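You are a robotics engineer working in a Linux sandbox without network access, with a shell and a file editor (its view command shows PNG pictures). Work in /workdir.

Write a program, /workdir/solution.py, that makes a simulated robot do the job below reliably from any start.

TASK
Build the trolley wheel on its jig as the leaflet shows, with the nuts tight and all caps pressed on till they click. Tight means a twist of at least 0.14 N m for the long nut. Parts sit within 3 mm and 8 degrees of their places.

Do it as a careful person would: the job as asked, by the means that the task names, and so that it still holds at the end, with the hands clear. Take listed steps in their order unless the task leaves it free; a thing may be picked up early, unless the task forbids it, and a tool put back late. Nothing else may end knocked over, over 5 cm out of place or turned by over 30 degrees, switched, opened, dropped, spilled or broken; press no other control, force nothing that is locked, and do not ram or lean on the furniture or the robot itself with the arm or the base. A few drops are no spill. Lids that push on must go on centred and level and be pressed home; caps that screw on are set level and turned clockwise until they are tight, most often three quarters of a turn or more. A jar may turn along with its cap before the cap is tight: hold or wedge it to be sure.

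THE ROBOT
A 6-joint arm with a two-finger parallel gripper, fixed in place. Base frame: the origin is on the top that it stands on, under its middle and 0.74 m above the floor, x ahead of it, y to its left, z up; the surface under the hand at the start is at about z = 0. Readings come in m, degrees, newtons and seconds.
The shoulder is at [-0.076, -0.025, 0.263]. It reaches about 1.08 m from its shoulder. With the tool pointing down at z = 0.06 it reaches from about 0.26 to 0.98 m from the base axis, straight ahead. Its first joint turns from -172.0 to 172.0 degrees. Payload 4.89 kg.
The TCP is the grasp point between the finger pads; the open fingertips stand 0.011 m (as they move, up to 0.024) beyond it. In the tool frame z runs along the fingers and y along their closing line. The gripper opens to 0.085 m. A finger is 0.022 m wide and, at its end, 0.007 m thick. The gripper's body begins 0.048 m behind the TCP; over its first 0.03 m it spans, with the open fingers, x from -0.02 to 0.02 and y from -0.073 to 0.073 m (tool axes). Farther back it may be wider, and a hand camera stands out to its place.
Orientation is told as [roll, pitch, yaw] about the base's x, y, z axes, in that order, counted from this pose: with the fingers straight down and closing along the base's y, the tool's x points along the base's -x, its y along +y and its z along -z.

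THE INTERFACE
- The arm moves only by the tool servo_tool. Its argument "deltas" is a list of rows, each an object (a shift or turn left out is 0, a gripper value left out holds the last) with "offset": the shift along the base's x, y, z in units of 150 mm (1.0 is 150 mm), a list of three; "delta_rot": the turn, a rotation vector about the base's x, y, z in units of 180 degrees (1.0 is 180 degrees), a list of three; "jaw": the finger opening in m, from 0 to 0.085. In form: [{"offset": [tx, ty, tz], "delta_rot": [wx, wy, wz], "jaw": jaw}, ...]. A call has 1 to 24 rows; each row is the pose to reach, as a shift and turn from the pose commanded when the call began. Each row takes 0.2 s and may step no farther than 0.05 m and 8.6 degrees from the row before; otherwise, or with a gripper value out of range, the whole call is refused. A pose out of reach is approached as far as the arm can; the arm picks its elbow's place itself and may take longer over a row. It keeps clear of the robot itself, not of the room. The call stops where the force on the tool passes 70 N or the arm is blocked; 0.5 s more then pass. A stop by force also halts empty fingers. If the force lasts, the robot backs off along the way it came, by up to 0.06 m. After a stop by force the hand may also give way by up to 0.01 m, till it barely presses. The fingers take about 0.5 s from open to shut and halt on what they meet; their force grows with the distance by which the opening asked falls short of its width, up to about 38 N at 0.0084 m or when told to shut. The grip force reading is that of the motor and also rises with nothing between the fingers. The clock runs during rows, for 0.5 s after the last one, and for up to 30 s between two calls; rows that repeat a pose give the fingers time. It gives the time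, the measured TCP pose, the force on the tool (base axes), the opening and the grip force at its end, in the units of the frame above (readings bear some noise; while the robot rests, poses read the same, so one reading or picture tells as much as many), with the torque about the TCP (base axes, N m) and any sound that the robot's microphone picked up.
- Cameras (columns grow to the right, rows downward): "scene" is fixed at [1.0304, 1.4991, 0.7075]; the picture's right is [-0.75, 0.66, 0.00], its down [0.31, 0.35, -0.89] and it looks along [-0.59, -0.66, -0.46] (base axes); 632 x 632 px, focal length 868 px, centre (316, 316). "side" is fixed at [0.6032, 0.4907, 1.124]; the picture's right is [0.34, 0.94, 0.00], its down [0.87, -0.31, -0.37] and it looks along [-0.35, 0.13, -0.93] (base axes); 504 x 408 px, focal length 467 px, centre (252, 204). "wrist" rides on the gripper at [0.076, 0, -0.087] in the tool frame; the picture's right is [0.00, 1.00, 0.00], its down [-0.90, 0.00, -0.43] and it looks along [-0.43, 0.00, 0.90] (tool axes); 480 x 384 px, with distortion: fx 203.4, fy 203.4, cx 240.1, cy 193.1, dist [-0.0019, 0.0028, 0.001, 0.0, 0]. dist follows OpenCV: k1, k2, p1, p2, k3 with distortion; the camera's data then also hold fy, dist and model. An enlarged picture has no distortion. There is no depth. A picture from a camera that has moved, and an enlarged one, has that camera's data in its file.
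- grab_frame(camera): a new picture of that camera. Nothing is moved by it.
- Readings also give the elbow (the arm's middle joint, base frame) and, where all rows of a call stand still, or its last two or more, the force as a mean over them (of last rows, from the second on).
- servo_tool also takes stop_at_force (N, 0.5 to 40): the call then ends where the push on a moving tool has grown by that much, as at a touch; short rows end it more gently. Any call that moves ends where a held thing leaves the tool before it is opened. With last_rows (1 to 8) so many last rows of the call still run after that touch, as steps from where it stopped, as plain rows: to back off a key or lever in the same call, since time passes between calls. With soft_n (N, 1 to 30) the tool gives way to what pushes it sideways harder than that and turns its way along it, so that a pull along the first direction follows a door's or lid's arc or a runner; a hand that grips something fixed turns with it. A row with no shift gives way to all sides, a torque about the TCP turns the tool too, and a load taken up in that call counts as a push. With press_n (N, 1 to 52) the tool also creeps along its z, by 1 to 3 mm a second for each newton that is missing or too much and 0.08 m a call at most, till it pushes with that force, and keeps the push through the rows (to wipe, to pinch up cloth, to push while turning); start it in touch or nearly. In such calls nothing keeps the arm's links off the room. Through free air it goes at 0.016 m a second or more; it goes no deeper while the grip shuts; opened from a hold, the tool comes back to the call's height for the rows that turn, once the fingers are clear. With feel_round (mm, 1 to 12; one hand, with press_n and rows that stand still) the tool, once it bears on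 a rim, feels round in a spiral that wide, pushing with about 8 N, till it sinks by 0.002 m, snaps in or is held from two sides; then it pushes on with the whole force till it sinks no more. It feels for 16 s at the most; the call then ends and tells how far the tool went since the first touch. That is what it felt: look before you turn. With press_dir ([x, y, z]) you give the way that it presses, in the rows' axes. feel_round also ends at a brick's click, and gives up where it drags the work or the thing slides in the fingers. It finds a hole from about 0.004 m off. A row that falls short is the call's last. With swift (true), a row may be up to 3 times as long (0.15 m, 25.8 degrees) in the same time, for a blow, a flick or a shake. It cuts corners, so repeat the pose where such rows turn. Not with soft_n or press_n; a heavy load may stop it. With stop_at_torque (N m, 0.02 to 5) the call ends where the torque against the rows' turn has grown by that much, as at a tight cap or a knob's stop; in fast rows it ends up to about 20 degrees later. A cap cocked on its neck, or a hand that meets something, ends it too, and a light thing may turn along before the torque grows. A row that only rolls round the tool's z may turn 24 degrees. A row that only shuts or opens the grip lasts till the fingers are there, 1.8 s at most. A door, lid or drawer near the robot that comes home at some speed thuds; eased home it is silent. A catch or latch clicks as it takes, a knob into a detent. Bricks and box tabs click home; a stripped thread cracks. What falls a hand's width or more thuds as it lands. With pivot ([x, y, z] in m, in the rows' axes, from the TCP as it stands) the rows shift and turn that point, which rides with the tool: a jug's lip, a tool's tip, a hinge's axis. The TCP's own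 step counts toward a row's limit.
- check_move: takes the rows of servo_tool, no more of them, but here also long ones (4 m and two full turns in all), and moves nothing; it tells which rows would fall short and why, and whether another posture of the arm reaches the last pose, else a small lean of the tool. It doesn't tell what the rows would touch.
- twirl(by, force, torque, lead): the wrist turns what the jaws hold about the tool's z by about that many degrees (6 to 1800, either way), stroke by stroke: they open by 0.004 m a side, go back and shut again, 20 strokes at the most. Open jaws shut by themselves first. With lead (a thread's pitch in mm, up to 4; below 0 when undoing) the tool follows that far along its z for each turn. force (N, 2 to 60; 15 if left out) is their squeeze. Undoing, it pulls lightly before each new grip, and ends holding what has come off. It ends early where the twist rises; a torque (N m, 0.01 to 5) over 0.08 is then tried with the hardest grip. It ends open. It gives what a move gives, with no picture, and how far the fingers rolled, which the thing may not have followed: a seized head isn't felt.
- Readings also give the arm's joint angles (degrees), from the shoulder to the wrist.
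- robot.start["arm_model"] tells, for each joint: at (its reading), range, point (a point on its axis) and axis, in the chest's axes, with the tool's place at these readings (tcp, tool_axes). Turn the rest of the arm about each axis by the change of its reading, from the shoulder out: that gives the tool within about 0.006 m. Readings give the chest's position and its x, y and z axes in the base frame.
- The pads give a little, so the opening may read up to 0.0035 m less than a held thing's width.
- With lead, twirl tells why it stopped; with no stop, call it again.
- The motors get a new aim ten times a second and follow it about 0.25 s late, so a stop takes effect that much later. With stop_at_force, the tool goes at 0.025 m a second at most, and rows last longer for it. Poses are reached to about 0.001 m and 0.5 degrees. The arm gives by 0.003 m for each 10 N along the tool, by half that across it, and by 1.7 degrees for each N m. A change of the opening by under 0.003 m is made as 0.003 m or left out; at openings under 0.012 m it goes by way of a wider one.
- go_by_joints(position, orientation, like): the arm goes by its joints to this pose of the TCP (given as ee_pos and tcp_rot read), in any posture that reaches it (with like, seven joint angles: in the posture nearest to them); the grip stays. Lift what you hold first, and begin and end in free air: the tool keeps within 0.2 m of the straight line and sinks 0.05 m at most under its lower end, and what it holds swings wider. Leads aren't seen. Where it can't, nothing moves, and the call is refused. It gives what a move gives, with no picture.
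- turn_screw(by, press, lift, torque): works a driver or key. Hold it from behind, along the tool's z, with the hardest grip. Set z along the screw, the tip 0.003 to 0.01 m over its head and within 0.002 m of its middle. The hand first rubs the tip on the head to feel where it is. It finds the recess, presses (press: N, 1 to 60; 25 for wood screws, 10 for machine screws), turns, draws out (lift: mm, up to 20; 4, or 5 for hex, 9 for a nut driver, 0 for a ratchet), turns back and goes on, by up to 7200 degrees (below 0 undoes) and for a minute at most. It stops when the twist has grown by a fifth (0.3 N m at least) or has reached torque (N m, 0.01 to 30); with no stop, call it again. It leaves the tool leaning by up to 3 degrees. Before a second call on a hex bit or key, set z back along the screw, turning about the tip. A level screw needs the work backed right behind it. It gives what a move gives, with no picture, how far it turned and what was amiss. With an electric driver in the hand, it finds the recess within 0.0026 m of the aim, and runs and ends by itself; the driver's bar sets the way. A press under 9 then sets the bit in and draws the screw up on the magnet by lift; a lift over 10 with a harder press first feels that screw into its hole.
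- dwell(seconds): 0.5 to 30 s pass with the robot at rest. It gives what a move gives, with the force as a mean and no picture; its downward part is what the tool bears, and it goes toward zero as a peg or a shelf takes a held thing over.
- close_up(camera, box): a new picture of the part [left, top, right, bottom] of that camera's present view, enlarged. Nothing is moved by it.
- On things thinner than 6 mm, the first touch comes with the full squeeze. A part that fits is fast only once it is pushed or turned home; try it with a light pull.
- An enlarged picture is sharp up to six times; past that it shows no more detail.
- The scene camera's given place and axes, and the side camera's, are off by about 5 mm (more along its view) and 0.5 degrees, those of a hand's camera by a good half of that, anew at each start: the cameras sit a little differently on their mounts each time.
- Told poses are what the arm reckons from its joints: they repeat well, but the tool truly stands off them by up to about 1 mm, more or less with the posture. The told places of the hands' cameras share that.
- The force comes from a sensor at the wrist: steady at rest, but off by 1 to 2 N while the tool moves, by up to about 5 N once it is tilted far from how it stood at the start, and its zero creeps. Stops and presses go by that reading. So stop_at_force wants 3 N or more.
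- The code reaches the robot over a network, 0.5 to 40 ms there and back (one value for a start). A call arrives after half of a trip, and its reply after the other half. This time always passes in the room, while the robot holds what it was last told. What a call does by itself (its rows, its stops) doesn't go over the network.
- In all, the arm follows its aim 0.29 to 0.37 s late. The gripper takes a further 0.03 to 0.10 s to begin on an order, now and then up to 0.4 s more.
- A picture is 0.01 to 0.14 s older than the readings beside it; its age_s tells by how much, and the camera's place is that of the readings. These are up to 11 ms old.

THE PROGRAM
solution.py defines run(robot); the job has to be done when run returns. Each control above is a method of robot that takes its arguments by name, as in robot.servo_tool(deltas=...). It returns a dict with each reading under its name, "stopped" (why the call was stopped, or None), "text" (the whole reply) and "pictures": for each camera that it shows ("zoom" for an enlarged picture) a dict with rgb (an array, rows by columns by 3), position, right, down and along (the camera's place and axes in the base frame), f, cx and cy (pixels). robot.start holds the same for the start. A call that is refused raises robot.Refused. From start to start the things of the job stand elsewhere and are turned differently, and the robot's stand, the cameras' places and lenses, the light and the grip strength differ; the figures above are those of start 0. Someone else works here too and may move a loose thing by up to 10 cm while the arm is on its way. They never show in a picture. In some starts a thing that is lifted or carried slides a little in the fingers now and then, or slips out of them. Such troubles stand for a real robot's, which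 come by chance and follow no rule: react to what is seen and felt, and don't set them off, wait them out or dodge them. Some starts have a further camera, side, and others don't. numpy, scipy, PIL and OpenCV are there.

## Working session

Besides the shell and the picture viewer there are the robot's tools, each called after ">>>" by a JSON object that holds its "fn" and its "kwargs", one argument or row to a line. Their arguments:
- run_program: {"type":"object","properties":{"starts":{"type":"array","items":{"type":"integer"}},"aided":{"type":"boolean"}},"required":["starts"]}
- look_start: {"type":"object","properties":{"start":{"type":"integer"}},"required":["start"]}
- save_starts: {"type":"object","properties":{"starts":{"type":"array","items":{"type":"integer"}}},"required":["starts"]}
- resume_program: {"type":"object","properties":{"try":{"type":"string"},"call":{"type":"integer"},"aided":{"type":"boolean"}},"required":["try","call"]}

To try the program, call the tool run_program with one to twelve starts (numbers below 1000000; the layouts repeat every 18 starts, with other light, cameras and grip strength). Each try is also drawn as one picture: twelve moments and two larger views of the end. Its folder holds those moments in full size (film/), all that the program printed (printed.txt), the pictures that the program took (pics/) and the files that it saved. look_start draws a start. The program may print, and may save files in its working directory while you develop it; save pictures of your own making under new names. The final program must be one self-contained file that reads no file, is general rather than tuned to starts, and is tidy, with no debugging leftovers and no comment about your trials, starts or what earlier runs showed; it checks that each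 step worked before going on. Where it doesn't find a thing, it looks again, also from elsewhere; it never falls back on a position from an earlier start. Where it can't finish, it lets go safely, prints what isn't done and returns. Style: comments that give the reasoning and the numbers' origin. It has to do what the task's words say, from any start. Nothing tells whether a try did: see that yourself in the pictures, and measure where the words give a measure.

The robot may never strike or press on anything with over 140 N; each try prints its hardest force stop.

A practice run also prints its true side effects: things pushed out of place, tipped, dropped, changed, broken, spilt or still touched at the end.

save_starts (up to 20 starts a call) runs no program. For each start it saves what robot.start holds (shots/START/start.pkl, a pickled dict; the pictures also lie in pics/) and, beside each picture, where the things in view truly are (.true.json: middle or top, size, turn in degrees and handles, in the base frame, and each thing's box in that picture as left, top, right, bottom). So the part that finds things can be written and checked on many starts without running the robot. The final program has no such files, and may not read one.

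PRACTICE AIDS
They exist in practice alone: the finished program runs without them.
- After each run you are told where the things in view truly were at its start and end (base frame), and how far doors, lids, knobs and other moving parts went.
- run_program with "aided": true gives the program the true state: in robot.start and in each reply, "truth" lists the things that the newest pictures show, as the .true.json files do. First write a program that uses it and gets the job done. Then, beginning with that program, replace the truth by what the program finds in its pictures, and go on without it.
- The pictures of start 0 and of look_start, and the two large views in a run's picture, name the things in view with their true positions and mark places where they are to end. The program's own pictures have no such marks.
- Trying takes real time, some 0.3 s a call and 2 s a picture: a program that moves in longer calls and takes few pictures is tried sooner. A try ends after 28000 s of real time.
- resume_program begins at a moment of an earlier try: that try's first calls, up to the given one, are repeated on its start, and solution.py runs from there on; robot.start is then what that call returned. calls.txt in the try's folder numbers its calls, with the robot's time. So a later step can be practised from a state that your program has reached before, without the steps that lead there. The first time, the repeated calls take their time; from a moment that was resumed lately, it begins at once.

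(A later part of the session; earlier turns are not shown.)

```bash
cd /workdir && cat src/30_view.py src/40_arm.py src/45_jig.py
```

```text
# ---------------------------------------------------------------- fitting shapes to pictures

def fingertip_reach(opening):
    """How far the fingertips stand beyond the TCP: they swing on 57 mm links from 11 mm when
    open to 24 mm when shut."""
    return np.sqrt(0.05715 ** 2 - (opening / 2 - 0.0057) ** 2) - 0.0328


def in_fingers(points, opening):
    """Which points (tool frame) lie in the pads, their thicker backs or the linkage behind."""
    x, out = np.abs(points[..., 0]), np.abs(points[..., 1]) - opening / 2
    back = fingertip_reach(opening) - points[..., 2]
    finger = (x < 0.012) & (out > -0.0005) & (back > -0.001) & (out < np.where(back > 0.005, 0.016, 0.009))
    return finger | ((x < 0.02) & (back > 0.037) & (out > (0.037 - back) / 2) & (out < 0.04))


class View:
    """One picture, with the hand's state when it was taken."""

    def __init__(self, picture, tool, opening, mount):
        self.rgb, self.tool, self.opening = picture["rgb"], tool, opening
        self.f, self.centre = picture["f"], np.array([picture["cx"], picture["cy"]]) - 0.5
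        axes = np.c_[picture["right"], picture["down"], picture["along"]]
        self.told = shift(*picture["position"]) @ turn(Rotation.from_matrix(axes).as_rotvec())
        self.remount(mount)
        self._slopes = {}

    def remount(self, mount):
        self.pose = self.told @ nudged(np.eye(4), mount)
        self.eye = self.pose[:3, 3]

    def project(self, points):
        local = (points - self.eye) @ self.pose[:3, :3]
        return self.centre + self.f * local[..., :2] / np.maximum(local[..., 2:], 1e-6)

    def on_level(self, pixels, z):
        pixels = np.asarray(pixels, float)
        rays = np.concatenate([(pixels - self.centre) / self.f, np.ones_like(pixels[..., :1])], -1)
        rays = rays @ self.pose[:3, :3].T
        return self.eye + rays * (z - self.eye[2]) / rays[..., 2:]

    def pixel_size(self, point):
        return np.linalg.norm(point - self.eye) / self.f

    def shows(self, points, margin=4):
        pixels = self.project(points)
        return np.all((pixels > margin) & (pixels < np.array(self.rgb.shape[1::-1]) - margin), axis=-1)

    def sample(self, image, points):
        """An image of this picture's size, read at a grid of points; zero outside."""
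        return cv2.remap(image, self.project(points).astype(np.float32), None, cv2.INTER_LINEAR)

    def slope(self, pixels, normals, blur):
        """The colour's change across an edge at these pixels, in units of the picture's grain."""
        if blur not in self._slopes:
            image = cv2.GaussianBlur(np.sqrt(self.rgb + np.float32(20)), (0, 0), blur)
            slopes = cv2.Sobel(image, -1, 1, 0), cv2.Sobel(image, -1, 0, 1)
            grain = np.median(np.linalg.norm(slopes[0][::3, ::3], axis=-1)) + 0.1 / blur
            self._slopes[blur] = [slope / grain for slope in slopes]
        dx, dy = (cv2.remap(slope, pixels.astype(np.float32), None, cv2.INTER_LINEAR) for slope in self._slopes[blur])
        normals = normals.astype(np.float32)
        across = dx * normals[..., :1] + dy * normals[..., 1:]
        along = dx * normals[..., 1:] - dy * normals[..., :1]
        # An edge that runs another way doesn't count.
        return np.maximum(np.sqrt((across ** 2).sum(-1)) - np.sqrt((along ** 2).sum(-1)), 0)

    def visible_edges(self, shape, pose, others=()):
        """The shape's unhidden edge points (own frame), with their pixels and normals there."""
        points, tangents = shape.edges(apply(inverse(pose), self.eye))
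        world = apply(pose, points)
        sight = self.eye - world
        sight /= np.linalg.norm(sight, axis=1, keepdims=True)
        rays = world[:, None] + sight[:, None] * np.geomspace(0.0006, 0.09, 36)[:, None]
        hidden = in_fingers(apply(inverse(self.tool), rays), self.opening)
        for other, place in ((shape, pose), *others):
            hidden |= other.contains(apply(inverse(place), rays))
        keep = self.shows(world) & ~hidden.any(1)
        pixels = self.project(world[keep])
        run = self.project(apply(pose, points + tangents * 1e-5)[keep]) - pixels
        run /= np.linalg.norm(run, axis=1, keepdims=True) + 1e-12
        return points[keep], pixels, run[:, ::-1] * [-1, 1]

    def nearest_edges(self, pixels, normals, reach):
        """How far along each normal the picture's edge lies, and how sure that edge is (0 to 1)."""
        steps = np.arange(-reach - 0.5, reach + 0.6, 0.5)
        slope = self.slope(pixels[:, None] + steps[:, None] * normals[:, None], normals[:, None], 1.0)
        peak = (slope[:, 1:-1] >= slope[:, :-2]) & (slope[:, 1:-1] > slope[:, 2:])
        sure = peak * np.clip((slope[:, 1:-1] - 1.5) / (slope[:, 1:-1] + 2), 0, 1)
        best = np.argmax(sure * np.exp(-0.5 * (steps[1:-1] / reach) ** 2), axis=1)
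        rows = np.arange(len(best))
        before, at, after = (slope[rows, best + k] for k in range(3))
        vertex = np.clip(0.5 * (before - after) / np.minimum(before - 2 * at + after, -1e-6), -0.5, 0.5)
        return steps[best + 1] + 0.5 * vertex, sure[rows, best]


def search(view, shape, guesses, span, ways=(X, Y), others=(), count=3):
    """The poses whose edges lie best on the picture's, each guess being slid along two ways."""
    pixel = view.pixel_size(guesses[0][:3, 3])
    stride = max(1.5 * pixel, span / 14)
    blur = float(np.clip(np.round(stride / pixel) / 2 + 0.5, 1, 4))
    line = np.arange(-np.ceil(span / stride), np.ceil(span / stride) + 1) * stride
    slides = np.stack(np.meshgrid(line, line), -1).reshape(-1, 2) @ np.array(ways)
    found = []
    for guess in guesses:
        points, _, normals = view.visible_edges(shape, guess, others)
        if len(points) < 20:
            continue
        every = len(points) // 200 + 1
        slope = view.slope(view.project(apply(guess, points[::every]) + slides[:, None]), normals[::every], blur)
        score = (slope / (slope + 4)).mean(1).reshape(len(line), -1)
        tops = np.flatnonzero(score >= cv2.dilate(score, np.ones((3, 3), np.uint8)))
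        found += [(score.flat[k], shift(*slides[k]) @ guess) for k in tops]
    best = [pose for _, pose in sorted(found, key=lambda item: -item[0])[:count]]
    if stride > 2 * pixel:  # edges that run close together are easily taken for each other
        best = [fine for pose in best for fine in search(view, shape, [pose], 2.5 * stride, ways, others, 1)]
    return best


def refine(view, shape, pose, freedom, others=(), reaches=(5, 4, 3, 2, 2, 1.5)):
    """Pull the shape's edges onto the picture's edges, from so many pixels away.

    Each row of freedom is a way that the pose may change (shift, turn; base axes), as long as
    it plausibly does. Gives the pose and the share of edges that match.
    """
    freedom, strayed = np.array(freedom, float), np.zeros(len(freedom))
    for reach in reaches:
        points, pixels, normals = view.visible_edges(shape, pose, others)
        if len(points) < 20:
            return pose, 0.0
        gap, sure = view.nearest_edges(pixels, normals, reach)
        moves = [view.project(apply(nudged(pose, way * 1e-3), points)) - pixels for way in freedom]
        slope = np.stack([(move * normals).sum(1) * 1e3 for move in moves], 1)
        # An edge is good to half a pixel; neighbours share their errors, so ten count as one.
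        weight = 0.1 * sure / (1 + (gap / (0.35 * reach)) ** 2) / 0.5 ** 2
        step = np.linalg.solve(slope.T @ (slope * weight[:, None]) + np.eye(len(freedom)),
                               slope.T @ (gap * weight) - strayed)
        pose, strayed = nudged(pose, step @ freedom), strayed + step
    return pose, float(np.mean(np.minimum(2 * sure, 1) * (np.abs(gap) < 1.2)))


def ways(shifts=(), turns=()):
    return [np.r_[way, 0, 0, 0] for way in shifts] + [np.r_[0, 0, 0, way] for way in turns]


LEVEL_WAYS = ways([X * 0.01, Y * 0.01], [Z * 0.2])
ALL_WAYS = ways(np.eye(3) * 0.01, np.eye(3) * 0.2)


def best_fit(view, shape, guesses, span, freedom, others=(), slides=(X, Y)):
    fits = [refine(view, shape, start, freedom, others) for start in search(view, shape, guesses, span, slides, others)]
    return max(fits, key=lambda fit: fit[1], default=(guesses[0], 0.0))


def askew_fit(view, shape, middle, span, others, most):
    """The best fit among all attitudes that are tilted by up to so many degrees."""
    guesses = []
    for tilt in range(0, most + 1, 15):
        # Tilted, its middle is at least this high, and so nearer along the line of sight.
        height = max(middle[2], shape.radius * np.sin(tilt * DEG) + shape.height / 2 * np.cos(tilt * DEG))
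        guesses += [shift(*view.on_level(view.project(middle), height)) @ spin(way) @ turn(X * tilt * DEG)
                    @ spin(roll) @ shift(*-shape.middle) for roll in ((0, 30) if shape is NUT else (0,))
                    for way in np.linspace(0, 360, int(24 * np.sin(tilt * DEG)) + 1, endpoint=False)]
    fits = [(guesses[0], 0.0)]
    for start in search(view, shape, guesses, span, others=others, count=8):
        rough, _ = refine(view, shape, start, ALL_WAYS, others, (14, 11, 8, 6, 4))
        rolls = [rough @ spin(roll) for roll in range(0, shape.symmetry or 1, 5)]
        fits.append(best_fit(view, shape, rolls, 0.002, ALL_WAYS, others))
    return max(fits, key=lambda fit: fit[1])


def triangulate(views, shape, pose, others=()):
    """A pose from the first view, put right in depth by the second. Gives it and its match there."""
    sight = apply(pose, shape.middle) - views[0].eye
    sight /= np.linalg.norm(sight)
    aside = np.cross(sight, views[1].eye - views[0].eye)
    second, match = best_fit(views[1], shape, [pose], 0.01, ALL_WAYS, others, (sight, 0.25 * aside / np.linalg.norm(aside)))
    rays = [apply(fit, shape.middle) - view.eye for fit, view in zip((pose, second), views)]
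    first, other = np.linalg.lstsq(np.c_[rays[0], -rays[1]], views[1].eye - views[0].eye, rcond=None)[0]
    middle = (views[0].eye + first * rays[0] + views[1].eye + other * rays[1]) / 2
    pose = nudged(pose, step_between(pose, second) / 2)
    return shift(*middle - apply(pose, shape.middle)) @ pose, match


# ---------------------------------------------------------------- the arm

class Trouble(Exception):
    """A step didn't work."""


class Arm:
    """Straight moves, the grip and the hand camera, in terms of poses."""
    OPEN = 0.085
    STIFFNESS = 2500  # N/m along the fingers, as measured by pressing on the hub

    def __init__(self, robot):
        self.robot = robot
        self.axis = np.array(robot.start["arm_model"]["point"][0][:2]) + robot.start["chest position"][:2]
        self.mount = np.zeros(6)  # how the camera truly sits, against its told place
        self.held = None  # the part in the fingers, with its pose in the tool frame
        self.heard = ""
        self._read(robot.start)
        self.aim = self.pose  # the pose that the robot was last told to hold
        self.lens = self.frame("wrist")
        self.camera = inverse(self.pose) @ self.lens.told

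    def _read(self, reply):
        attitude = turn(Rotation.from_euler("xyz", reply["tcp_rot"], degrees=True).as_rotvec())
        self.pose = shift(*reply["ee_pos"]) @ attitude @ TOOL_DOWN
        self.opening = reply["grip_width"]
        self.force = np.array(reply.get("mean force", reply["wrist_force"]), float)
        self.twist = reply["moment"][2]
        self.heard += str(reply.get("heard", ""))
        return reply

    def call(self, control, **arguments):
        try:
            return self._read(getattr(self.robot, control)(**arguments))
        except self.robot.Refused as refusal:
            raise Trouble(f"the robot refused {control}: {refusal}") from refusal

    @property
    def tips(self):
        """The point midway between the fingertips."""
        return apply(self.pose, [0, 0, fingertip_reach(self.opening)])

    def arm_bearing(self, point):
        """The first joint's angle with the tool upright over this point: by the arm's model the
        wrist stands 0.1335 m to the side of the arm's plane."""
        arm = point[:2] - self.axis
        return bearing_of(arm) - np.arcsin(min(1, 0.1335 / np.linalg.norm(arm))) / DEG

    def wrist_roll(self, pose):
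        """The tool's yaw against the arm's plane; the last joint allows 170 degrees each way."""
        return wrap(yaw_of(pose) - self.arm_bearing(pose[:3, 3]))

    def between(self, start, end, shares):
        """Poses on the straight way from start to end, rolling the way round that the wrist can."""
        roll = self.wrist_roll(end) - self.wrist_roll(start)
        roll += wrap(self.arm_bearing(end[:3, 3]) - self.arm_bearing(start[:3, 3]))
        rest = np.r_[end[:3, 3] - start[:3, 3], rotvec_of(spin(-roll) @ end @ inverse(start))]
        return [nudged(nudged(start, rest * share), np.r_[0, 0, 0, Z * roll * DEG * share]) for share in shares]

    def path(self, corners, stride):
        """Rows from the aim through the corners; a row may step 0.05 m and 8.6 degrees at most."""
        poses = []
        for start, end in zip([self.aim, *corners], corners):
            first, second = self.between(start, end, [0, 0.01])
            step = np.abs(step_between(first, second)) * 100
            count = int(max(np.linalg.norm(step[:3]) / stride, np.linalg.norm(step[3:]) / (7.5 * DEG))) + 1
            poses += self.between(start, end, np.arange(1, count + 1) / count)
        return poses

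    def rows(self, poses, jaw=None):
        grip = {} if jaw is None else {"jaw": float(np.clip(jaw, 0, self.OPEN))}
        rows, last = [], np.zeros(3)
        for pose in poses:
            offset, rotvec = np.split(step_between(self.aim, pose), 2)
            if np.linalg.norm(rotvec - last) > np.pi:  # past half a turn, go on the same way round
                rotvec *= 1 - 2 * np.pi / np.linalg.norm(rotvec)
            rows.append({"offset": (offset / 0.15).tolist(), "delta_rot": (rotvec / np.pi).tolist(), **grip})
            last = rotvec
        return rows

    def reaches(self, corners):
        """Whether the arm could follow the straight ways through these poses."""
        poses = [pose for start, end in zip([self.aim, *corners], corners)
                 for pose in self.between(start, end, [0.34, 0.67, 1])]
        try:
            return "would fall short" not in self.robot.check_move(deltas=self.rows(poses))
        except self.robot.Refused:
            return False

    def error(self, target):
        return np.linalg.norm(target[:3, 3] - self.pose[:3, 3])

    def move(self, corners, jaw=None, stride=0.04, **options):
        """Run through the poses. Gives why the robot stopped early, or None."""
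        poses = self.path(corners, stride)
        while poses:
            piece, poses = poses[:24], poses[24:]
            stopped = self.call("servo_tool", deltas=self.rows(piece, jaw), **options)["stopped"]
            if not stopped and self.error(piece[-1]) < 0.008:
                self.aim = piece[-1]
                continue
            self.aim = self.pose
            if "left the tool" not in (stopped or ""):
                return stopped or "out of reach"
            if self.held:
                raise Trouble(f"the {self.held.shape.name} slipped out of the fingers")
            # Empty fingers that come off something they pressed on are taken for a loss, too.
            reached = int(np.argmin([self.error(pose) for pose in piece]))
            poses = self.path(piece[reached:] + poses, stride)
        return None

    def go(self, corners, jaw=None, stride=0.04, exact=False):
        """A move through free air that has to arrive; an exact one is trimmed to 0.35 mm."""
        target = corners[-1]
        for _ in range(5):
            stopped = self.move(corners, jaw, stride)
            if stopped and (stopped != "out of reach" or self.error(target) > 0.015):
                raise Trouble(f"the arm didn't get to {np.round(target[:3, 3], 3)}: {stopped}")
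            # Part of what is left over is lasting sag, so the aim is drawn toward the reading.
            self.aim = nudged(self.aim, 0.6 * step_between(self.aim, self.pose))
            if self.error(target) < (0.00035 if exact else 0.002):
                return
            # The joints stick for steps under about 1 mm: step aside and come back instead.
            aside = shift(*apply(spin(self.arm_bearing(target[:3, 3])), [-0.002, 0.002, 0.002])) @ target
            corners = [aside, aside, target]

    def feel(self, target, stride=0.005):
        """Move until a light touch (the moving sensor is off by 2 N). Gives how far short that came."""
        return self.error(target) if self.move([target], stride=stride, stop_at_force=4) else 0.0

    def push(self, lowest, most):
        """Press straight down, 15 N more at a step, until the fingertips are down to the lowest
        level, something snaps or the force is at its most. Gives the level that they got to."""
        zero, self.heard = self.force, ""
        for _ in range(20):
            *aside, force = self.force - zero
            if self.tips[2] < lowest or force > most - 2 or "snap" in self.heard:
                break
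            # The loaded arm strains sideways, too; it is given way there, at 0.15 mm per N.
            deeper = shift(*np.multiply(aside, 0.15 * MM), -min(15, most - force) / self.STIFFNESS) @ self.aim
            stopped = self.call("servo_tool", deltas=self.rows([deeper] * 3))["stopped"]
            self.aim = self.pose if stopped else deeper
            if stopped and (self.held or "left the tool" not in stopped):
                break
        return self.tips[2]

    def grip(self, opening):
        self.call("servo_tool", deltas=self.rows([self.aim], opening))
        return self.opening

    def squeeze(self, width):
        """The full force comes 8.4 mm under a thing's width. Asking for no less keeps the fingers
        from snapping shut, and shoving the work aside, if they slip."""
        return self.grip(width - 0.0095)

    def frame(self, camera):
        picture = self.robot.grab_frame(camera=camera)["pictures"][camera]
        return View(picture, self.pose, self.opening, self.mount * (camera == "wrist"))

    def look(self, point, radius):
        """A close-up from the hand that holds a ball of this radius about the point."""
        lens, (height, width) = self.lens, self.lens.rgb.shape[:2]
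        local = apply(inverse(self.pose @ self.camera @ nudged(np.eye(4), self.mount)), point)
        depth = max(local[2], 0.01)
        # Past six times, an enlarged picture shows no more detail.
        half = np.clip(lens.f * radius * np.linalg.norm(local) / depth ** 2, height / 12, height / 2)
        half = np.array([half * width / height, half])
        middle = np.clip(lens.centre + lens.f * local[:2] / depth, half, [width, height] - half)
        reply = self.robot.close_up(camera="wrist", box=np.r_[middle - half, middle + half].tolist())
        return View(reply["pictures"]["zoom"], self.pose, self.opening, self.mount)


# ---------------------------------------------------------------- the jig, and the camera's true seat

def tints(rgb):
    """Brightness, and green against red and blue against green, all as logarithms."""
    red, green, blue = np.moveaxis(np.log(rgb.astype(np.float32) + 12), -1, 0)
    return np.stack([(red + green + blue) / 3, green - red, blue - green], -1)


def ramp(value, zero, one):
    return np.clip((value - zero) / (one - zero), 0, 1).astype(np.float32)


def level_grid(frame, xs, ys, z):
    return apply(frame, np.stack([*np.meshgrid(xs, ys), np.full((len(ys), len(xs)), z)], -1))


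def peaks(score, least, apart_by):
    """The flat indices of a map's summits, the highest first."""
    tops = np.flatnonzero((score >= cv2.dilate(score, np.ones((apart_by, apart_by), np.uint8))) & (score > least))
    return tops[np.argsort(-score.flat[tops])]


def spot_jig(view):
    """Where a picture shows the jig's ring of yellow blocks, if it does."""
    cell = 3 * MM
    line = np.arange(-0.9, 0.9, cell)
    grid = level_grid(np.eye(4), line, line, 0.05)
    _, green, blue = np.moveaxis(tints(view.rgb), -1, 0)
    yellow = view.sample(ramp(blue, -0.55, -0.85) * (green > -0.5), grid)
    radius = np.hypot(*np.mgrid[-30:31, -30:31]) * cell / MM
    ring, rest = (radius > 32) & (radius < 54), (radius < 20) | ((radius > 70) & (radius < 90))
    score = cv2.filter2D(yellow, -1, ring / ring.sum() - rest / rest.sum())
    score[np.abs(np.hypot(grid[..., 0], grid[..., 1]) - 0.55) > 0.3] = 0  # where the arm can work
    # The blocks fill 0.6 of the ring; signs and small parts reach half of that.
    return [shift(*grid.reshape(-1, 3)[k, :2]) for k in peaks(score, 0.35, 31)[:2]]


def find_jig(arm):
    """Spot the jig from any camera, then confirm it from straight above."""
    high = 0.38  # clears the leaflet, the tallest thing on the bench

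    def views():
        yield from (arm.frame(camera) for camera in ("scene", "side") if camera in arm.robot.start["pictures"])
        for roll in (0, 90, 160, -90):
            place = [*arm.aim[:2, 3], high]
            arm.go([tool_pose(place, arm.arm_bearing(np.array(place)) + roll)])
            yield arm.look(apply(arm.pose, [0, 0, high]), 1)

    arm.go([shift(z=max(high - arm.pose[2, 3], 0)) @ arm.aim], jaw=arm.OPEN)
    for view in views():
        for rough in spot_jig(view):
            place = rough[:3, 3]
            yaw = arm.arm_bearing(place) - 45
            arm.go([tool_pose(place + Z * high, yaw)])
            for better in spot_jig(arm.look(place, 0.2))[:1]:
                arm.go([tool_pose(better[:3, 3] + Z * 0.26, yaw)])
                close = arm.look(better[:3, 3] + Z * 0.05, 0.09)
                pose, match = best_fit(close, JIG, [better @ spin(angle) for angle in range(0, 90, 5)], 0.02,
                                       ways(np.eye(3) * 0.01, [Z * 0.1]))
                if match > 0.5:
                    return shift(z=-pose[2, 3]) @ pose
                arm.go([tool_pose(better[:3, 3] + Z * high, yaw)])
    raise Trouble("the jig wasn't found")


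def calibrate(arm, jig):
    """Look at the jig from eight poses and solve for the camera's seat together with the jig's place.

    The told seat is some millimetres off, and the fits leave about one. Gives the jig's pose.
    """
    views, seen, foot = [], [], jig[:3, 3]
    for roll, height, ahead in ((-45, 0.24, 0.06), (-45, 0.15, 0), (-135, 0.15, 0.05), (-135, 0.24, 0),
                                (135, 0.24, 0), (135, 0.15, 0.05), (45, 0.15, 0), (45, 0.24, 0.06)):
        yaw = arm.arm_bearing(foot) + roll
        arm.go([tool_pose(foot + apply(spin(yaw), [ahead, 0, height]), yaw)])
        view = arm.look(foot + Z * 0.06, 0.068)
        pose, match = best_fit(view, JIG, [jig], 0.016, ways(np.eye(3) * 0.01, [Z * 0.03]))
        if match > 0.5:
            views.append(view)
            seen.append(pose)
    if len(views) < 6:
        raise Trouble("the jig didn't show well enough to calibrate the hand camera")

    def place(unknowns):
        for view in views:
            view.remount(unknowns[:6])
        return nudged(jig, np.r_[unknowns[6:8], 0, 0, 0, unknowns[8]])

    def misses(unknowns, marks):
        pose = place(unknowns)
        return np.concatenate([((view.project(apply(pose, points)) - pixels) * normals).sum(1)
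                               * sure * view.pixel_size(foot) / MM
                               for view, (points, pixels, normals, sure) in zip(views, marks)])

    unknowns = np.zeros(9)
    for _ in range(3):
        marks = []
        for view, pose in zip(views, seen):
            points, pixels, normals = view.visible_edges(JIG, pose)
            gap, sure = view.nearest_edges(pixels, normals, 2)
            marks.append((points, pixels + gap[:, None] * normals, normals, sure))
        unknowns = least_squares(misses, unknowns, args=(marks,), loss="soft_l1", f_scale=0.15, x_scale=1e-3).x
        solved = place(unknowns)
        seen = [refine(view, JIG, solved, ways([X * 0.01, Y * 0.01], [Z * 0.03]))[0] for view in views]
    if max(apart(pose, solved) for pose in seen) > 0.0015:
        raise Trouble("the views of the jig don't agree")
    arm.mount = unknowns[:6]
    return solved
```

```bash
cd /workdir && cat src/50_bench.py
```

```text
# ---------------------------------------------------------------- the hand among the things

class Thing:
    def __init__(self, shape, pose):
        self.shape, self.pose = shape, pose

    def __iter__(self):
        return iter((self.shape, self.pose))

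    @property
    def middle(self):
        return apply(self.pose, self.shape.middle)

    @property
    def skin(self):
        return apply(self.pose, self.shape.skin)

    @property
    def lying(self):
        return self.shape.small and tilt_of(self.pose) > 45


def hand_boxes(opening, width):
    """The room that the hand takes while it shuts from an opening to a width.

    Each row is a box in the tool frame that runs back without end: x from and to, |y| from and
    to, and the z of its front. They are the pads, their backs, linkage, body, camera and wrist.
    """
    inner, outer, tips = width / 2, opening / 2, fingertip_reach(width)
    return np.array([(-0.011, 0.011, inner, outer + 0.007, tips), (-0.011, 0.011, inner, outer + 0.014, tips - 0.005),
                     (-0.014, 0.014, inner, outer + 0.032, tips - 0.038), (-0.02, 0.02, -0.073, 0.073, -0.048),
                     (-0.045, 0.045, -0.073, 0.073, -0.078), (0.045, 0.1, -0.025, 0.025, -0.068),
                     (-0.06, 0.06, -0.06, 0.06, -0.15)])


def hand_points(opening, width):
    return np.array([(x, side * y, front - back) for x0, x1, y0, y1, front in hand_boxes(opening, width)
                     for x, y, side, back in product(np.linspace(x0, x1, 4), np.linspace(y0, y1, 5), (1, -1), (0, 0.05))])


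def clearance(points, tool, opening, width):
    """The gap between the hand and the points that stand higher than its lowest corner."""
    lowest = apply(tool, hand_points(opening, width))[:, 2].min()
    if lowest < 0.2 * MM:
        return -1.0
    x, y, z = apply(inverse(tool), points[points[:, 2] > lowest - 0.7 * MM]).T
    return min(np.max([x0 - x, x - x1, y0 - np.abs(y), np.abs(y) - y1, z - front], 0).min(initial=1)
               for x0, x1, y0, y1, front in hand_boxes(opening, width))


# A way to place the hand. Its cost counts like millimetres of missing clearance.
Option = namedtuple("Option", "cost tool opening width part", defaults=(Arm.OPEN, Arm.OPEN, None))


class Room:
    """What stands where, and how the hand gets about among it."""

    def __init__(self, arm, jig):
        self.arm, self.jig = arm, jig
        self.fixed, self.built, self.loose = [Thing(JIG, jig), Thing(STAND, np.eye(4))], [], []

    @property
    def tyre_room(self):
        return Thing(TYRE, raised(self.jig, 0.041))

    def near(self, point, distance, without=None):
        return [thing for thing in self.fixed + self.built + self.loose if thing is not without
                and np.linalg.norm((thing.middle - point)[:2]) < distance + thing.shape.size]

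    def filled(self, points, without=None):
        """Which points lie in the bench or in a thing."""
        return np.any([points[..., 2] < 0] + [shape.contains(apply(inverse(pose), points))
                       for shape, pose in self.near(np.zeros(3), 2, without) if shape is not LEAFLET], 0)

    def at_ease(self, point):
        """The nearest place where the upright hand has room in height: 0.38 to 0.85 m from the axis."""
        out = point[:2] - self.arm.axis
        return np.r_[self.arm.axis + out * np.clip(np.linalg.norm(out), 0.38, 0.85) / np.linalg.norm(out), point[2]]

    def ranked(self, options, without=None, also=(), least=0.7 * MM):
        """The options that touch nothing, the best first; 8 mm of clearance are enough."""
        if not options:
            return
        around = options[0].tool[:3, 3]
        points = np.vstack([thing.skin for thing in (*self.near(around, 0.5, without), *also)])
        points = points[points[:, 2] > 0.3 * (np.linalg.norm((points - around)[:, :2], axis=1) - 0.28)]
        queue = []
        for k, option in enumerate(options):
            roll = self.arm.wrist_roll(option.tool)
            if abs(roll) < 162:
                cost = option.cost + abs(roll - self.arm.wrist_roll(self.arm.aim)) / 180 + max(abs(roll) - 130, 0) / 30
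                heapq.heappush(queue, (cost, False, k))
        while queue:
            cost, checked, k = heapq.heappop(queue)
            if checked:
                yield options[k]
            elif (gap := clearance(points, *options[k][1:4])) > least:
                heapq.heappush(queue, (cost + max(8 - gap / MM, 0) ** 2 / 4, True, k))

    def choose(self, options, without=None):
        """The best option that the arm can reach from above, or None."""
        for option, _ in zip(self.ranked(options, without), range(25)):
            if self.arm.reaches([raised(option.tool, 0.03), option.tool]):
                return option
        return None

    def travel(self, target, jaw=None, exact=False):
        """Up, across and down, no higher than the things on the way need: what slips out of the
        fingers then has only a short way to fall."""
        arm, cell, margin = self.arm, 5 * MM, 15 * MM

        def cells(points):
            return tuple(np.clip(points[:, :2] / cell + 250, 0, 499).astype(int).T)

        points = np.vstack([thing.skin for thing in self.near(target[:3, 3], 2)])
        relief = np.full((500, 500), 0.005, np.float32)
        np.maximum.at(relief, cells(points), points[:, 2])
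        relief = cv2.dilate(relief, cv2.getStructuringElement(cv2.MORPH_ELLIPSE, (9, 9)))
        probes = hand_points(max(arm.opening, jaw or 0), min(arm.opening, jaw or 1))
        if arm.held:
            probes = np.vstack([probes, arm.held.skin[::7]])
        step = step_between(arm.aim, target)
        swing = abs(arm.wrist_roll(target) - arm.wrist_roll(arm.aim)) * DEG + np.linalg.norm(step[3:5])
        count = int((np.linalg.norm(step[:2]) + 0.15 * swing) / 0.02) + 3
        poses = arm.between(arm.aim, target, np.linspace(0, 1, count))
        levels = np.array([pose[2, 3] + max((relief[cells(at)] + margin - at[:, 2]).max(), 0)
                           for pose in poses for at in [apply(pose, probes)]])
        # One rise and one fall, each a step wider than needed, since the arm cuts corners.
        levels = np.minimum(np.maximum.accumulate(levels), np.maximum.accumulate(levels[::-1])[::-1])
        levels = np.max([levels, np.r_[levels[1:], 0], np.r_[0, levels[:-1]]], 0)
        corners = [raised(pose, level - pose[2, 3]) for pose, level in zip(poses, levels)]
        arm.go([corners[0], *corners, corners[-1], target], jaw, exact=exact)

    def views_of(self, thing, count=2, slack=0.008):
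        """Close-ups of a thing from places well apart, which together give its depth."""
        arm, middle, size = self.arm, thing.middle, thing.shape.size
        marks = apply(thing.pose, np.c_[circle_of(thing.shape.radius, 6), np.full(6, thing.shape.height)])
        options = []
        for yaw, ahead, aside in product(range(0, 360, 30), (0, 0.05), (0, -0.06, 0.06)):
            place = self.at_ease(middle + apply(spin(yaw), [ahead, aside, 0]))
            tool = tool_pose([*place[:2], max(middle[2] + 0.07, 0.13) + 1.2 * size], yaw)
            lens = tool @ arm.camera
            right, down, depth = apply(inverse(lens), middle)
            rays = marks[:, None] + (lens[:3, 3] - marks[:, None]) * np.linspace(0.02, 0.6, 40)[:, None]
            # Lower in the picture than this, the fingers get in the way.
            if abs(right) + size < 0.95 * depth and -0.8 * depth + size < down < 0.18 * depth:
                hidden = self.filled(rays, thing).any(1).mean()
                options.append(Option(20 * hidden + 15 * apart(lens, shift(*middle)) + 5 * apart(tool, arm.aim), tool))
        views = []
        for _ in range(count):
            option = self.choose([option for option in options
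                                  if all(apart(option.tool @ arm.camera, view.pose) > 0.095 for view in views)])
            if option is None:
                raise Trouble(f"there is no way to look at the {thing.shape.name}")
            self.travel(option.tool, arm.OPEN)
            views.append(arm.look(middle, size + slack))
        return views


# ---------------------------------------------------------------- finding the parts

# Each shape's colour, and the radii in mm between which it shows that colour from above.
LOOKS = {RACK: ("dark", 0, 65), HUB: ("bright", 22, 52), DOME: ("red", 25, 70), DISH: ("red", 25, 70),
         TYRE: ("dark", 72, 105), HUB_CAP: ("dark", 0, 21), BEARING: ("red", 8.4, 11.6), WASHER: ("bright", 5, 10),
         SPACER: ("gold", 0, 8), NUT: ("gold", 0, 8), STUD_CAP: ("gold", 0, 8)}
# What comes to rest on its side, with its axis that high.
ROLLING = {NUT: 8.5 * MM, SPACER: SPACER.radius, STUD_CAP: STUD_CAP.radius}
# How far each shape may be tilted before it looks the same again, or at all.
TILTS = {NUT: 90, SPACER: 90, BEARING: 90, WASHER: 60, STUD_CAP: 135, HUB_CAP: 90, HUB: 60, DOME: 60, DISH: 60, TYRE: 60}


def resting_poses(shape, foot):
    """The ways in which a shape can stand, and lie, with its middle over this point."""
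    step = 10 if shape is NUT else 5
    families = [[shift(*foot) @ spin(yaw) for yaw in range(0, shape.symmetry or 1, step)]]
    if shape in ROLLING:
        families.append([shift(*foot + Z * ROLLING[shape]) @ spin(yaw) @ turn(X * 90 * DEG) @ shift(*-shape.middle)
                         for yaw in range(0, 360 if shape is STUD_CAP else 180, 15)])
    return families


class Bench(Room):
    """Keeps track of the parts. Its frame has x along the bench, away from the robot."""

    def __init__(self, arm):
        super().__init__(arm, calibrate(arm, find_jig(arm)))
        outward = bearing_of(self.jig[:2, 3] - arm.axis)
        self.frame = shift(*self.jig[:3, 3]) @ spin(outward + wrap(yaw_of(self.jig) + 45 - outward, 90))
        view = arm.look(self.jig[:3, 3], 0.16)
        colours = tints(view.rgb).reshape(-1, 3)
        self.wood = np.median(colours[colours[:, 2] < np.median(colours[:, 2]) + 0.05], 0)
        self.front = yaw_of(self.frame) - 90
        self.survey([RACK])
        if not self.loose:
            raise Trouble("the washer rack wasn't found")
        rack = self.loose.pop()
        if apply(inverse(rack.pose), self.jig[:3, 3])[0] > 0:  # its posts are on the jig's side
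            rack.pose = rack.pose @ spin(180)
        # The rack lies toward the bench's front; the leaflet stands at the back, 0.19 m off or more.
        self.front = yaw_of(self.frame) + 90 * np.sign(apply(inverse(self.frame), rack.middle)[1])
        self.fixed += [rack, Thing(LEAFLET, shift(*self.jig[:3, 3]) @ spin(self.front + 90) @ shift(y=0.19))]

    def tinged(self, view, colour):
        """How much each pixel has of a colour. Against the wood, the tints are about (0.4, 0.2, 0.3)
        for steel, (-0.8, 0.2, 0.3) for rubber, (0, -0.7, 0.2) for red and (0, 0, -0.7) for brass."""
        light, green, blue = np.moveaxis(tints(view.rgb) - self.wood, -1, 0)
        if colour == "gold":
            return ramp(blue, -0.15, -0.4)
        if colour == "red":
            return ramp(green, -0.15, -0.4)
        grey = ramp(blue, 0.06, 0.16) * ramp(green, -0.15, 0)
        return grey * (ramp(light, -0.3, 0) if colour == "bright" else ramp(light, -0.1, -0.9))

    def spots(self, view, look, least):
        """Points at the bench's level behind the patches of a picture that have this look."""
        colour, inner, outer = look
        cell = max(1, outer / 20)
        line = np.arange(-400, 400, cell) * MM
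        grid = level_grid(shift(*view.eye[:2]), line, line, 0.015)
        half = int((1.25 * outer + 10) / cell)
        radius = np.hypot(*np.mgrid[-half:half + 1, -half:half + 1]) * cell
        face, around = (radius >= inner) & (radius <= outer), (radius > 1.15 * outer + 5) & (radius < half * cell)
        patches = view.sample(self.tinged(view, colour), grid)
        if not self.built:  # the jig's yellow blocks
            patches[np.linalg.norm((view.on_level(view.project(grid), 0.05) - self.jig[:3, 3])[..., :2], axis=-1) < 0.058] = 0
        score = cv2.filter2D(patches, -1, face / face.sum() - around / around.sum())
        forward = (grid - self.jig[:3, 3]) @ spin(self.front)[:3, 0]
        score[(forward < -0.2) | (forward > 0.24) | ~view.shows(grid, 8)] = 0  # the leaflet and the floor
        return grid.reshape(-1, 3)[peaks(score, least, int(outer / cell) * 2 + 1)[:16]]

    def feet(self, eye, spot, shape, supports):
        """Where a shape that is seen in line with this spot may rest: on the bench, or on the first
        thing that this line or one just beside it meets."""
        face = Z * 0.7 * shape.height

        def on_line(level):
            return spot + (eye - spot) * (level + face[2] - spot[2]) / (eye[2] - spot[2]) - face

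        levels = [0.0]
        line = np.array([on_line(level) for level in np.arange(0.12, 0, -0.5 * MM)])
        for offset in ((0, 0), *circle_of(8 * MM, 4)) if shape.small and supports else ():
            hits = np.any([other.contains(apply(inverse(pose), line + [*offset, 0])) for other, pose in supports], 0)
            level = line[hits.argmax(), 2] + 0.5 * MM if hits.any() else 0.0
            if all(abs(level - known) > 3 * MM for known in levels):
                levels.append(level)
        if shape is WASHER and any(abs(level - 0.008) < MM for level in levels):
            levels.append(0.017)  # on one of the rack's posts
        return [on_line(level) for level in levels]

    def screens(self, point, without=None):
        """The things that may hide or bear something at this point."""
        return [thing for thing in self.near(point, 0.06, without) if thing.shape not in (LEAFLET, STAND)]

    def resting_fit(self, view, shapes, spot, span, others):
        """The pose, match and shape that best explain a spot as something that rests flat."""
        return max(((*best_fit(view, shape, guesses, span, LEVEL_WAYS, others), shape) for shape in shapes
                    for foot in self.feet(view.eye, spot, shape, others) for guesses in resting_poses(shape, foot)),
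                   key=lambda fit: fit[1])

    def inspect(self, thing, shapes):
        """What is at this thing's place, measured from close by; None if it is none of the shapes."""
        span = 0.008 + 0.3 * thing.shape.size
        views = self.views_of(thing, slack=span)
        others, eye = self.screens(thing.middle, thing), views[0].eye
        face = thing.middle + Z * 0.2 * thing.shape.height
        spot = eye + (face - eye) * (0.015 - eye[2]) / (face[2] - eye[2])
        flat, match, shape = self.resting_fit(views[0], shapes, spot, span, others)
        second, again = best_fit(views[1], shape, [flat], 0.003, LEVEL_WAYS, others)
        pose, match = nudged(flat, step_between(flat, second) / 2), (match + again) / 2 * (apart(flat, second) < 0.0025)
        if match < 0.8:
            for other in shapes:
                askew, first = askew_fit(views[0], other, thing.middle, span, others, TILTS[other])
                askew, again = triangulate(views, other, askew, others)
                # Its freedom alone gains a little, even for something that does rest flat.
                if (first + again) / 2 > match + 0.1 and (match < 0.5 or other is not shape
                                                          or np.abs(askew - flat)[2].max() > 0.06):
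                    pose, match, shape = askew, (first + again) / 2, other
        trace("inspect", views, shape, pose, match, others)
        found = Thing(shape, pose)
        skin = found.skin[::3]
        rests = self.filled(skin - Z * 0.005, thing).any() and self.filled(skin + Z * 0.003, thing).mean() < 0.1
        return found if match > (0.55 if rests else 0.8) else None

    def known(self, point, eye, colour):
        """Whether a known thing of this colour stands in line with the point."""
        sight = (point - eye) / np.linalg.norm(point - eye)
        return any(np.linalg.norm(np.cross(thing.middle - eye, sight)) < 0.9 * thing.shape.size
                   for thing in self.loose + self.built if LOOKS[thing.shape][0] == colour)

    def add(self, found):
        if found and not any(np.linalg.norm(found.middle - thing.middle) < min(found.shape.radius, thing.shape.radius)
                             for thing in self.loose + self.built if LOOKS[thing.shape] == LOOKS[found.shape]):
            self.loose.append(found)

    def scan(self, view, wanted, least):
        """Add the wanted things that this picture leads to. Gives the spots that stay unexplained."""
        doubts = []
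        for look in sorted({LOOKS[shape] for shape in wanted}, key=lambda look: -look[2]):
            shapes = [shape for shape in LOOKS if LOOKS[shape] == look]
            size = shapes[0].size
            for spot in self.spots(view, look, least):
                if set(self.missing(wanted)) & set(shapes) and not self.known(spot, view.eye, look[0]):
                    span = 0.008 + 0.25 * size
                    close, others = self.arm.look(spot, 1.2 * size + span), self.screens(spot)
                    pose, match, shape = self.resting_fit(close, shapes, spot, span, others)
                    trace("scan", [close], shape, pose, match, others)
                    # Wrong shapes match up to 0.65 where they are small and 0.35 where they are large.
                    if match > (0.72 if size < 0.02 else 0.55):
                        self.add(Thing(shape, pose))
                    else:
                        foot = max(self.feet(view.eye, spot, shape, others)[:2], key=lambda foot: foot[2])
                        doubts.append((match, Thing(shape, shift(*foot)), shapes, view.eye))
        return doubts

    def missing(self, wanted):
        left = list(wanted)
        for thing in self.loose:
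            if thing.shape in left:
                left.remove(thing.shape)
        return left

    def survey(self, wanted, needed=None):
        """Forget the loose things and find them anew, looking across the bench from either side.
        While one that is needed is missing, a second round looks from elsewhere and follows fainter leads."""
        self.loose = []
        for least, stops in ((0.35, ((0.1, 1), (0.3, 1), (-0.1, 1), (-0.1, -1), (0.1, -1), (0.3, -1))),
                             (0.12, ((0.2, -1), (0, -1), (0, 1), (0.2, 1), (0.4, 1)))):
            doubts, visited = [], []
            for along, side in stops:
                if self.missing(wanted):
                    place = self.at_ease(apply(self.frame, [along, -0.04 * side, 0.24]))
                    tool = tool_pose(place, yaw_of(self.frame) + 90 * side)
                    self.travel(tool, self.arm.OPEN)
                    doubts += self.scan(self.arm.look(apply(tool, [0.02, 0, 0.24]), 0.22), wanted, least)
            # Large things come first, as small ones may lie on them.
            for _, thing, shapes, eye in sorted(doubts, key=lambda doubt: (doubt[1].shape.small, -doubt[0])):
                if (set(self.missing(wanted)) & set(shapes) and RACK not in shapes
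                        and sum(other.shape in shapes for other in visited) < 6
                        and not self.known(thing.middle, eye, LOOKS[thing.shape][0])
                        and all(apart(thing.pose, other.pose) > 0.012 for other in visited)):
                    visited.append(thing)
                    with suppress(Trouble):
                        self.add(self.inspect(thing, shapes))
            wanted = [shape for shape in wanted if needed in (shape, None)]

    def pin_down(self, thing):
        found = self.inspect(thing, [thing.shape])
        if found is None:
            raise Trouble(f"the {thing.shape.name} isn't where it was")
        thing.pose = found.pose
        # Where a small part lies, the leaflet doesn't stand.
        for leaflet in self.fixed[3:] if thing.shape.small else ():
            overlap = apply(inverse(leaflet.pose), thing.skin)[:, 1].max() + 0.006
            leaflet.pose = leaflet.pose @ shift(y=max(overlap, 0))

    def lane(self, dish):
        """Where the dish is best drawn onto the rack, its middle 20 mm short of the edge; the
        direction onto the rack there; and the dish at places along the way."""
        rack, lanes = self.fixed[2], []
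        hurdles = np.vstack([thing.skin for thing in self.near(rack.middle, 1, dish) if not thing.shape.small])
        hurdles = cKDTree(hurdles[(hurdles[:, 2] > 0.01) & (hurdles[:, 2] < 0.1), :2])
        for (yaw, edge), along in product(((0, 0.0675), (90, 0.093), (270, 0.093)), np.arange(-0.04, 0.041, 0.01)):
            end = rack.pose @ spin(yaw) @ shift(edge + 0.02, along)
            places = np.linspace(dish.pose[:3, 3] * [1, 1, 0], end[:3, 3], 12)
            blocked = max(DISH.radius + 0.008 - hurdles.query(places[3:, :2])[0].min(), 0)
            lanes.append((20 * blocked + apart(dish.pose, end) + abs(along) / 2, end[:3, 3], -end[:3, 0],
                          [Thing(DISH, shift(*place)) for place in places]))
        return min(lanes, key=lambda lane: lane[0])[1:]

    def bare_spot(self, thing):
        """A place for a part, with room round it even once the tyre is on, and well in from the edge."""
        frame = shift(*self.jig[:3, 3]) @ spin(self.front)
        spots = level_grid(frame, np.arange(-0.15, 0.151, 0.01), np.arange(-0.5, 0.5, 0.01), 0).reshape(-1, 3)
        lanes = [place for other in self.loose if other.shape is DISH for place in self.lane(other)[2]]
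        points = np.vstack([other.skin[::3, :2] for other in self.near(spots[0], 2) + lanes if other.shape is not STAND])
        room = cKDTree(points).query(spots[:, :2])[0] - thing.shape.size
        if thing.shape.small:
            room = np.minimum(room, np.linalg.norm(spots - self.jig[:3, 3], axis=1) - 0.18)
        awkward = np.array([np.linalg.norm(self.at_ease(spot) - spot) for spot in spots]) - thing.shape.radius
        forward = apply(inverse(frame), spots)[:, 0]
        cost = 0.04 * np.linalg.norm(spots - thing.middle, axis=1) + 0.15 * np.maximum(forward - 0.05, 0)
        return spots[np.argmax(np.minimum(room, 0.05) - cost - np.maximum(awkward, 0))]
```

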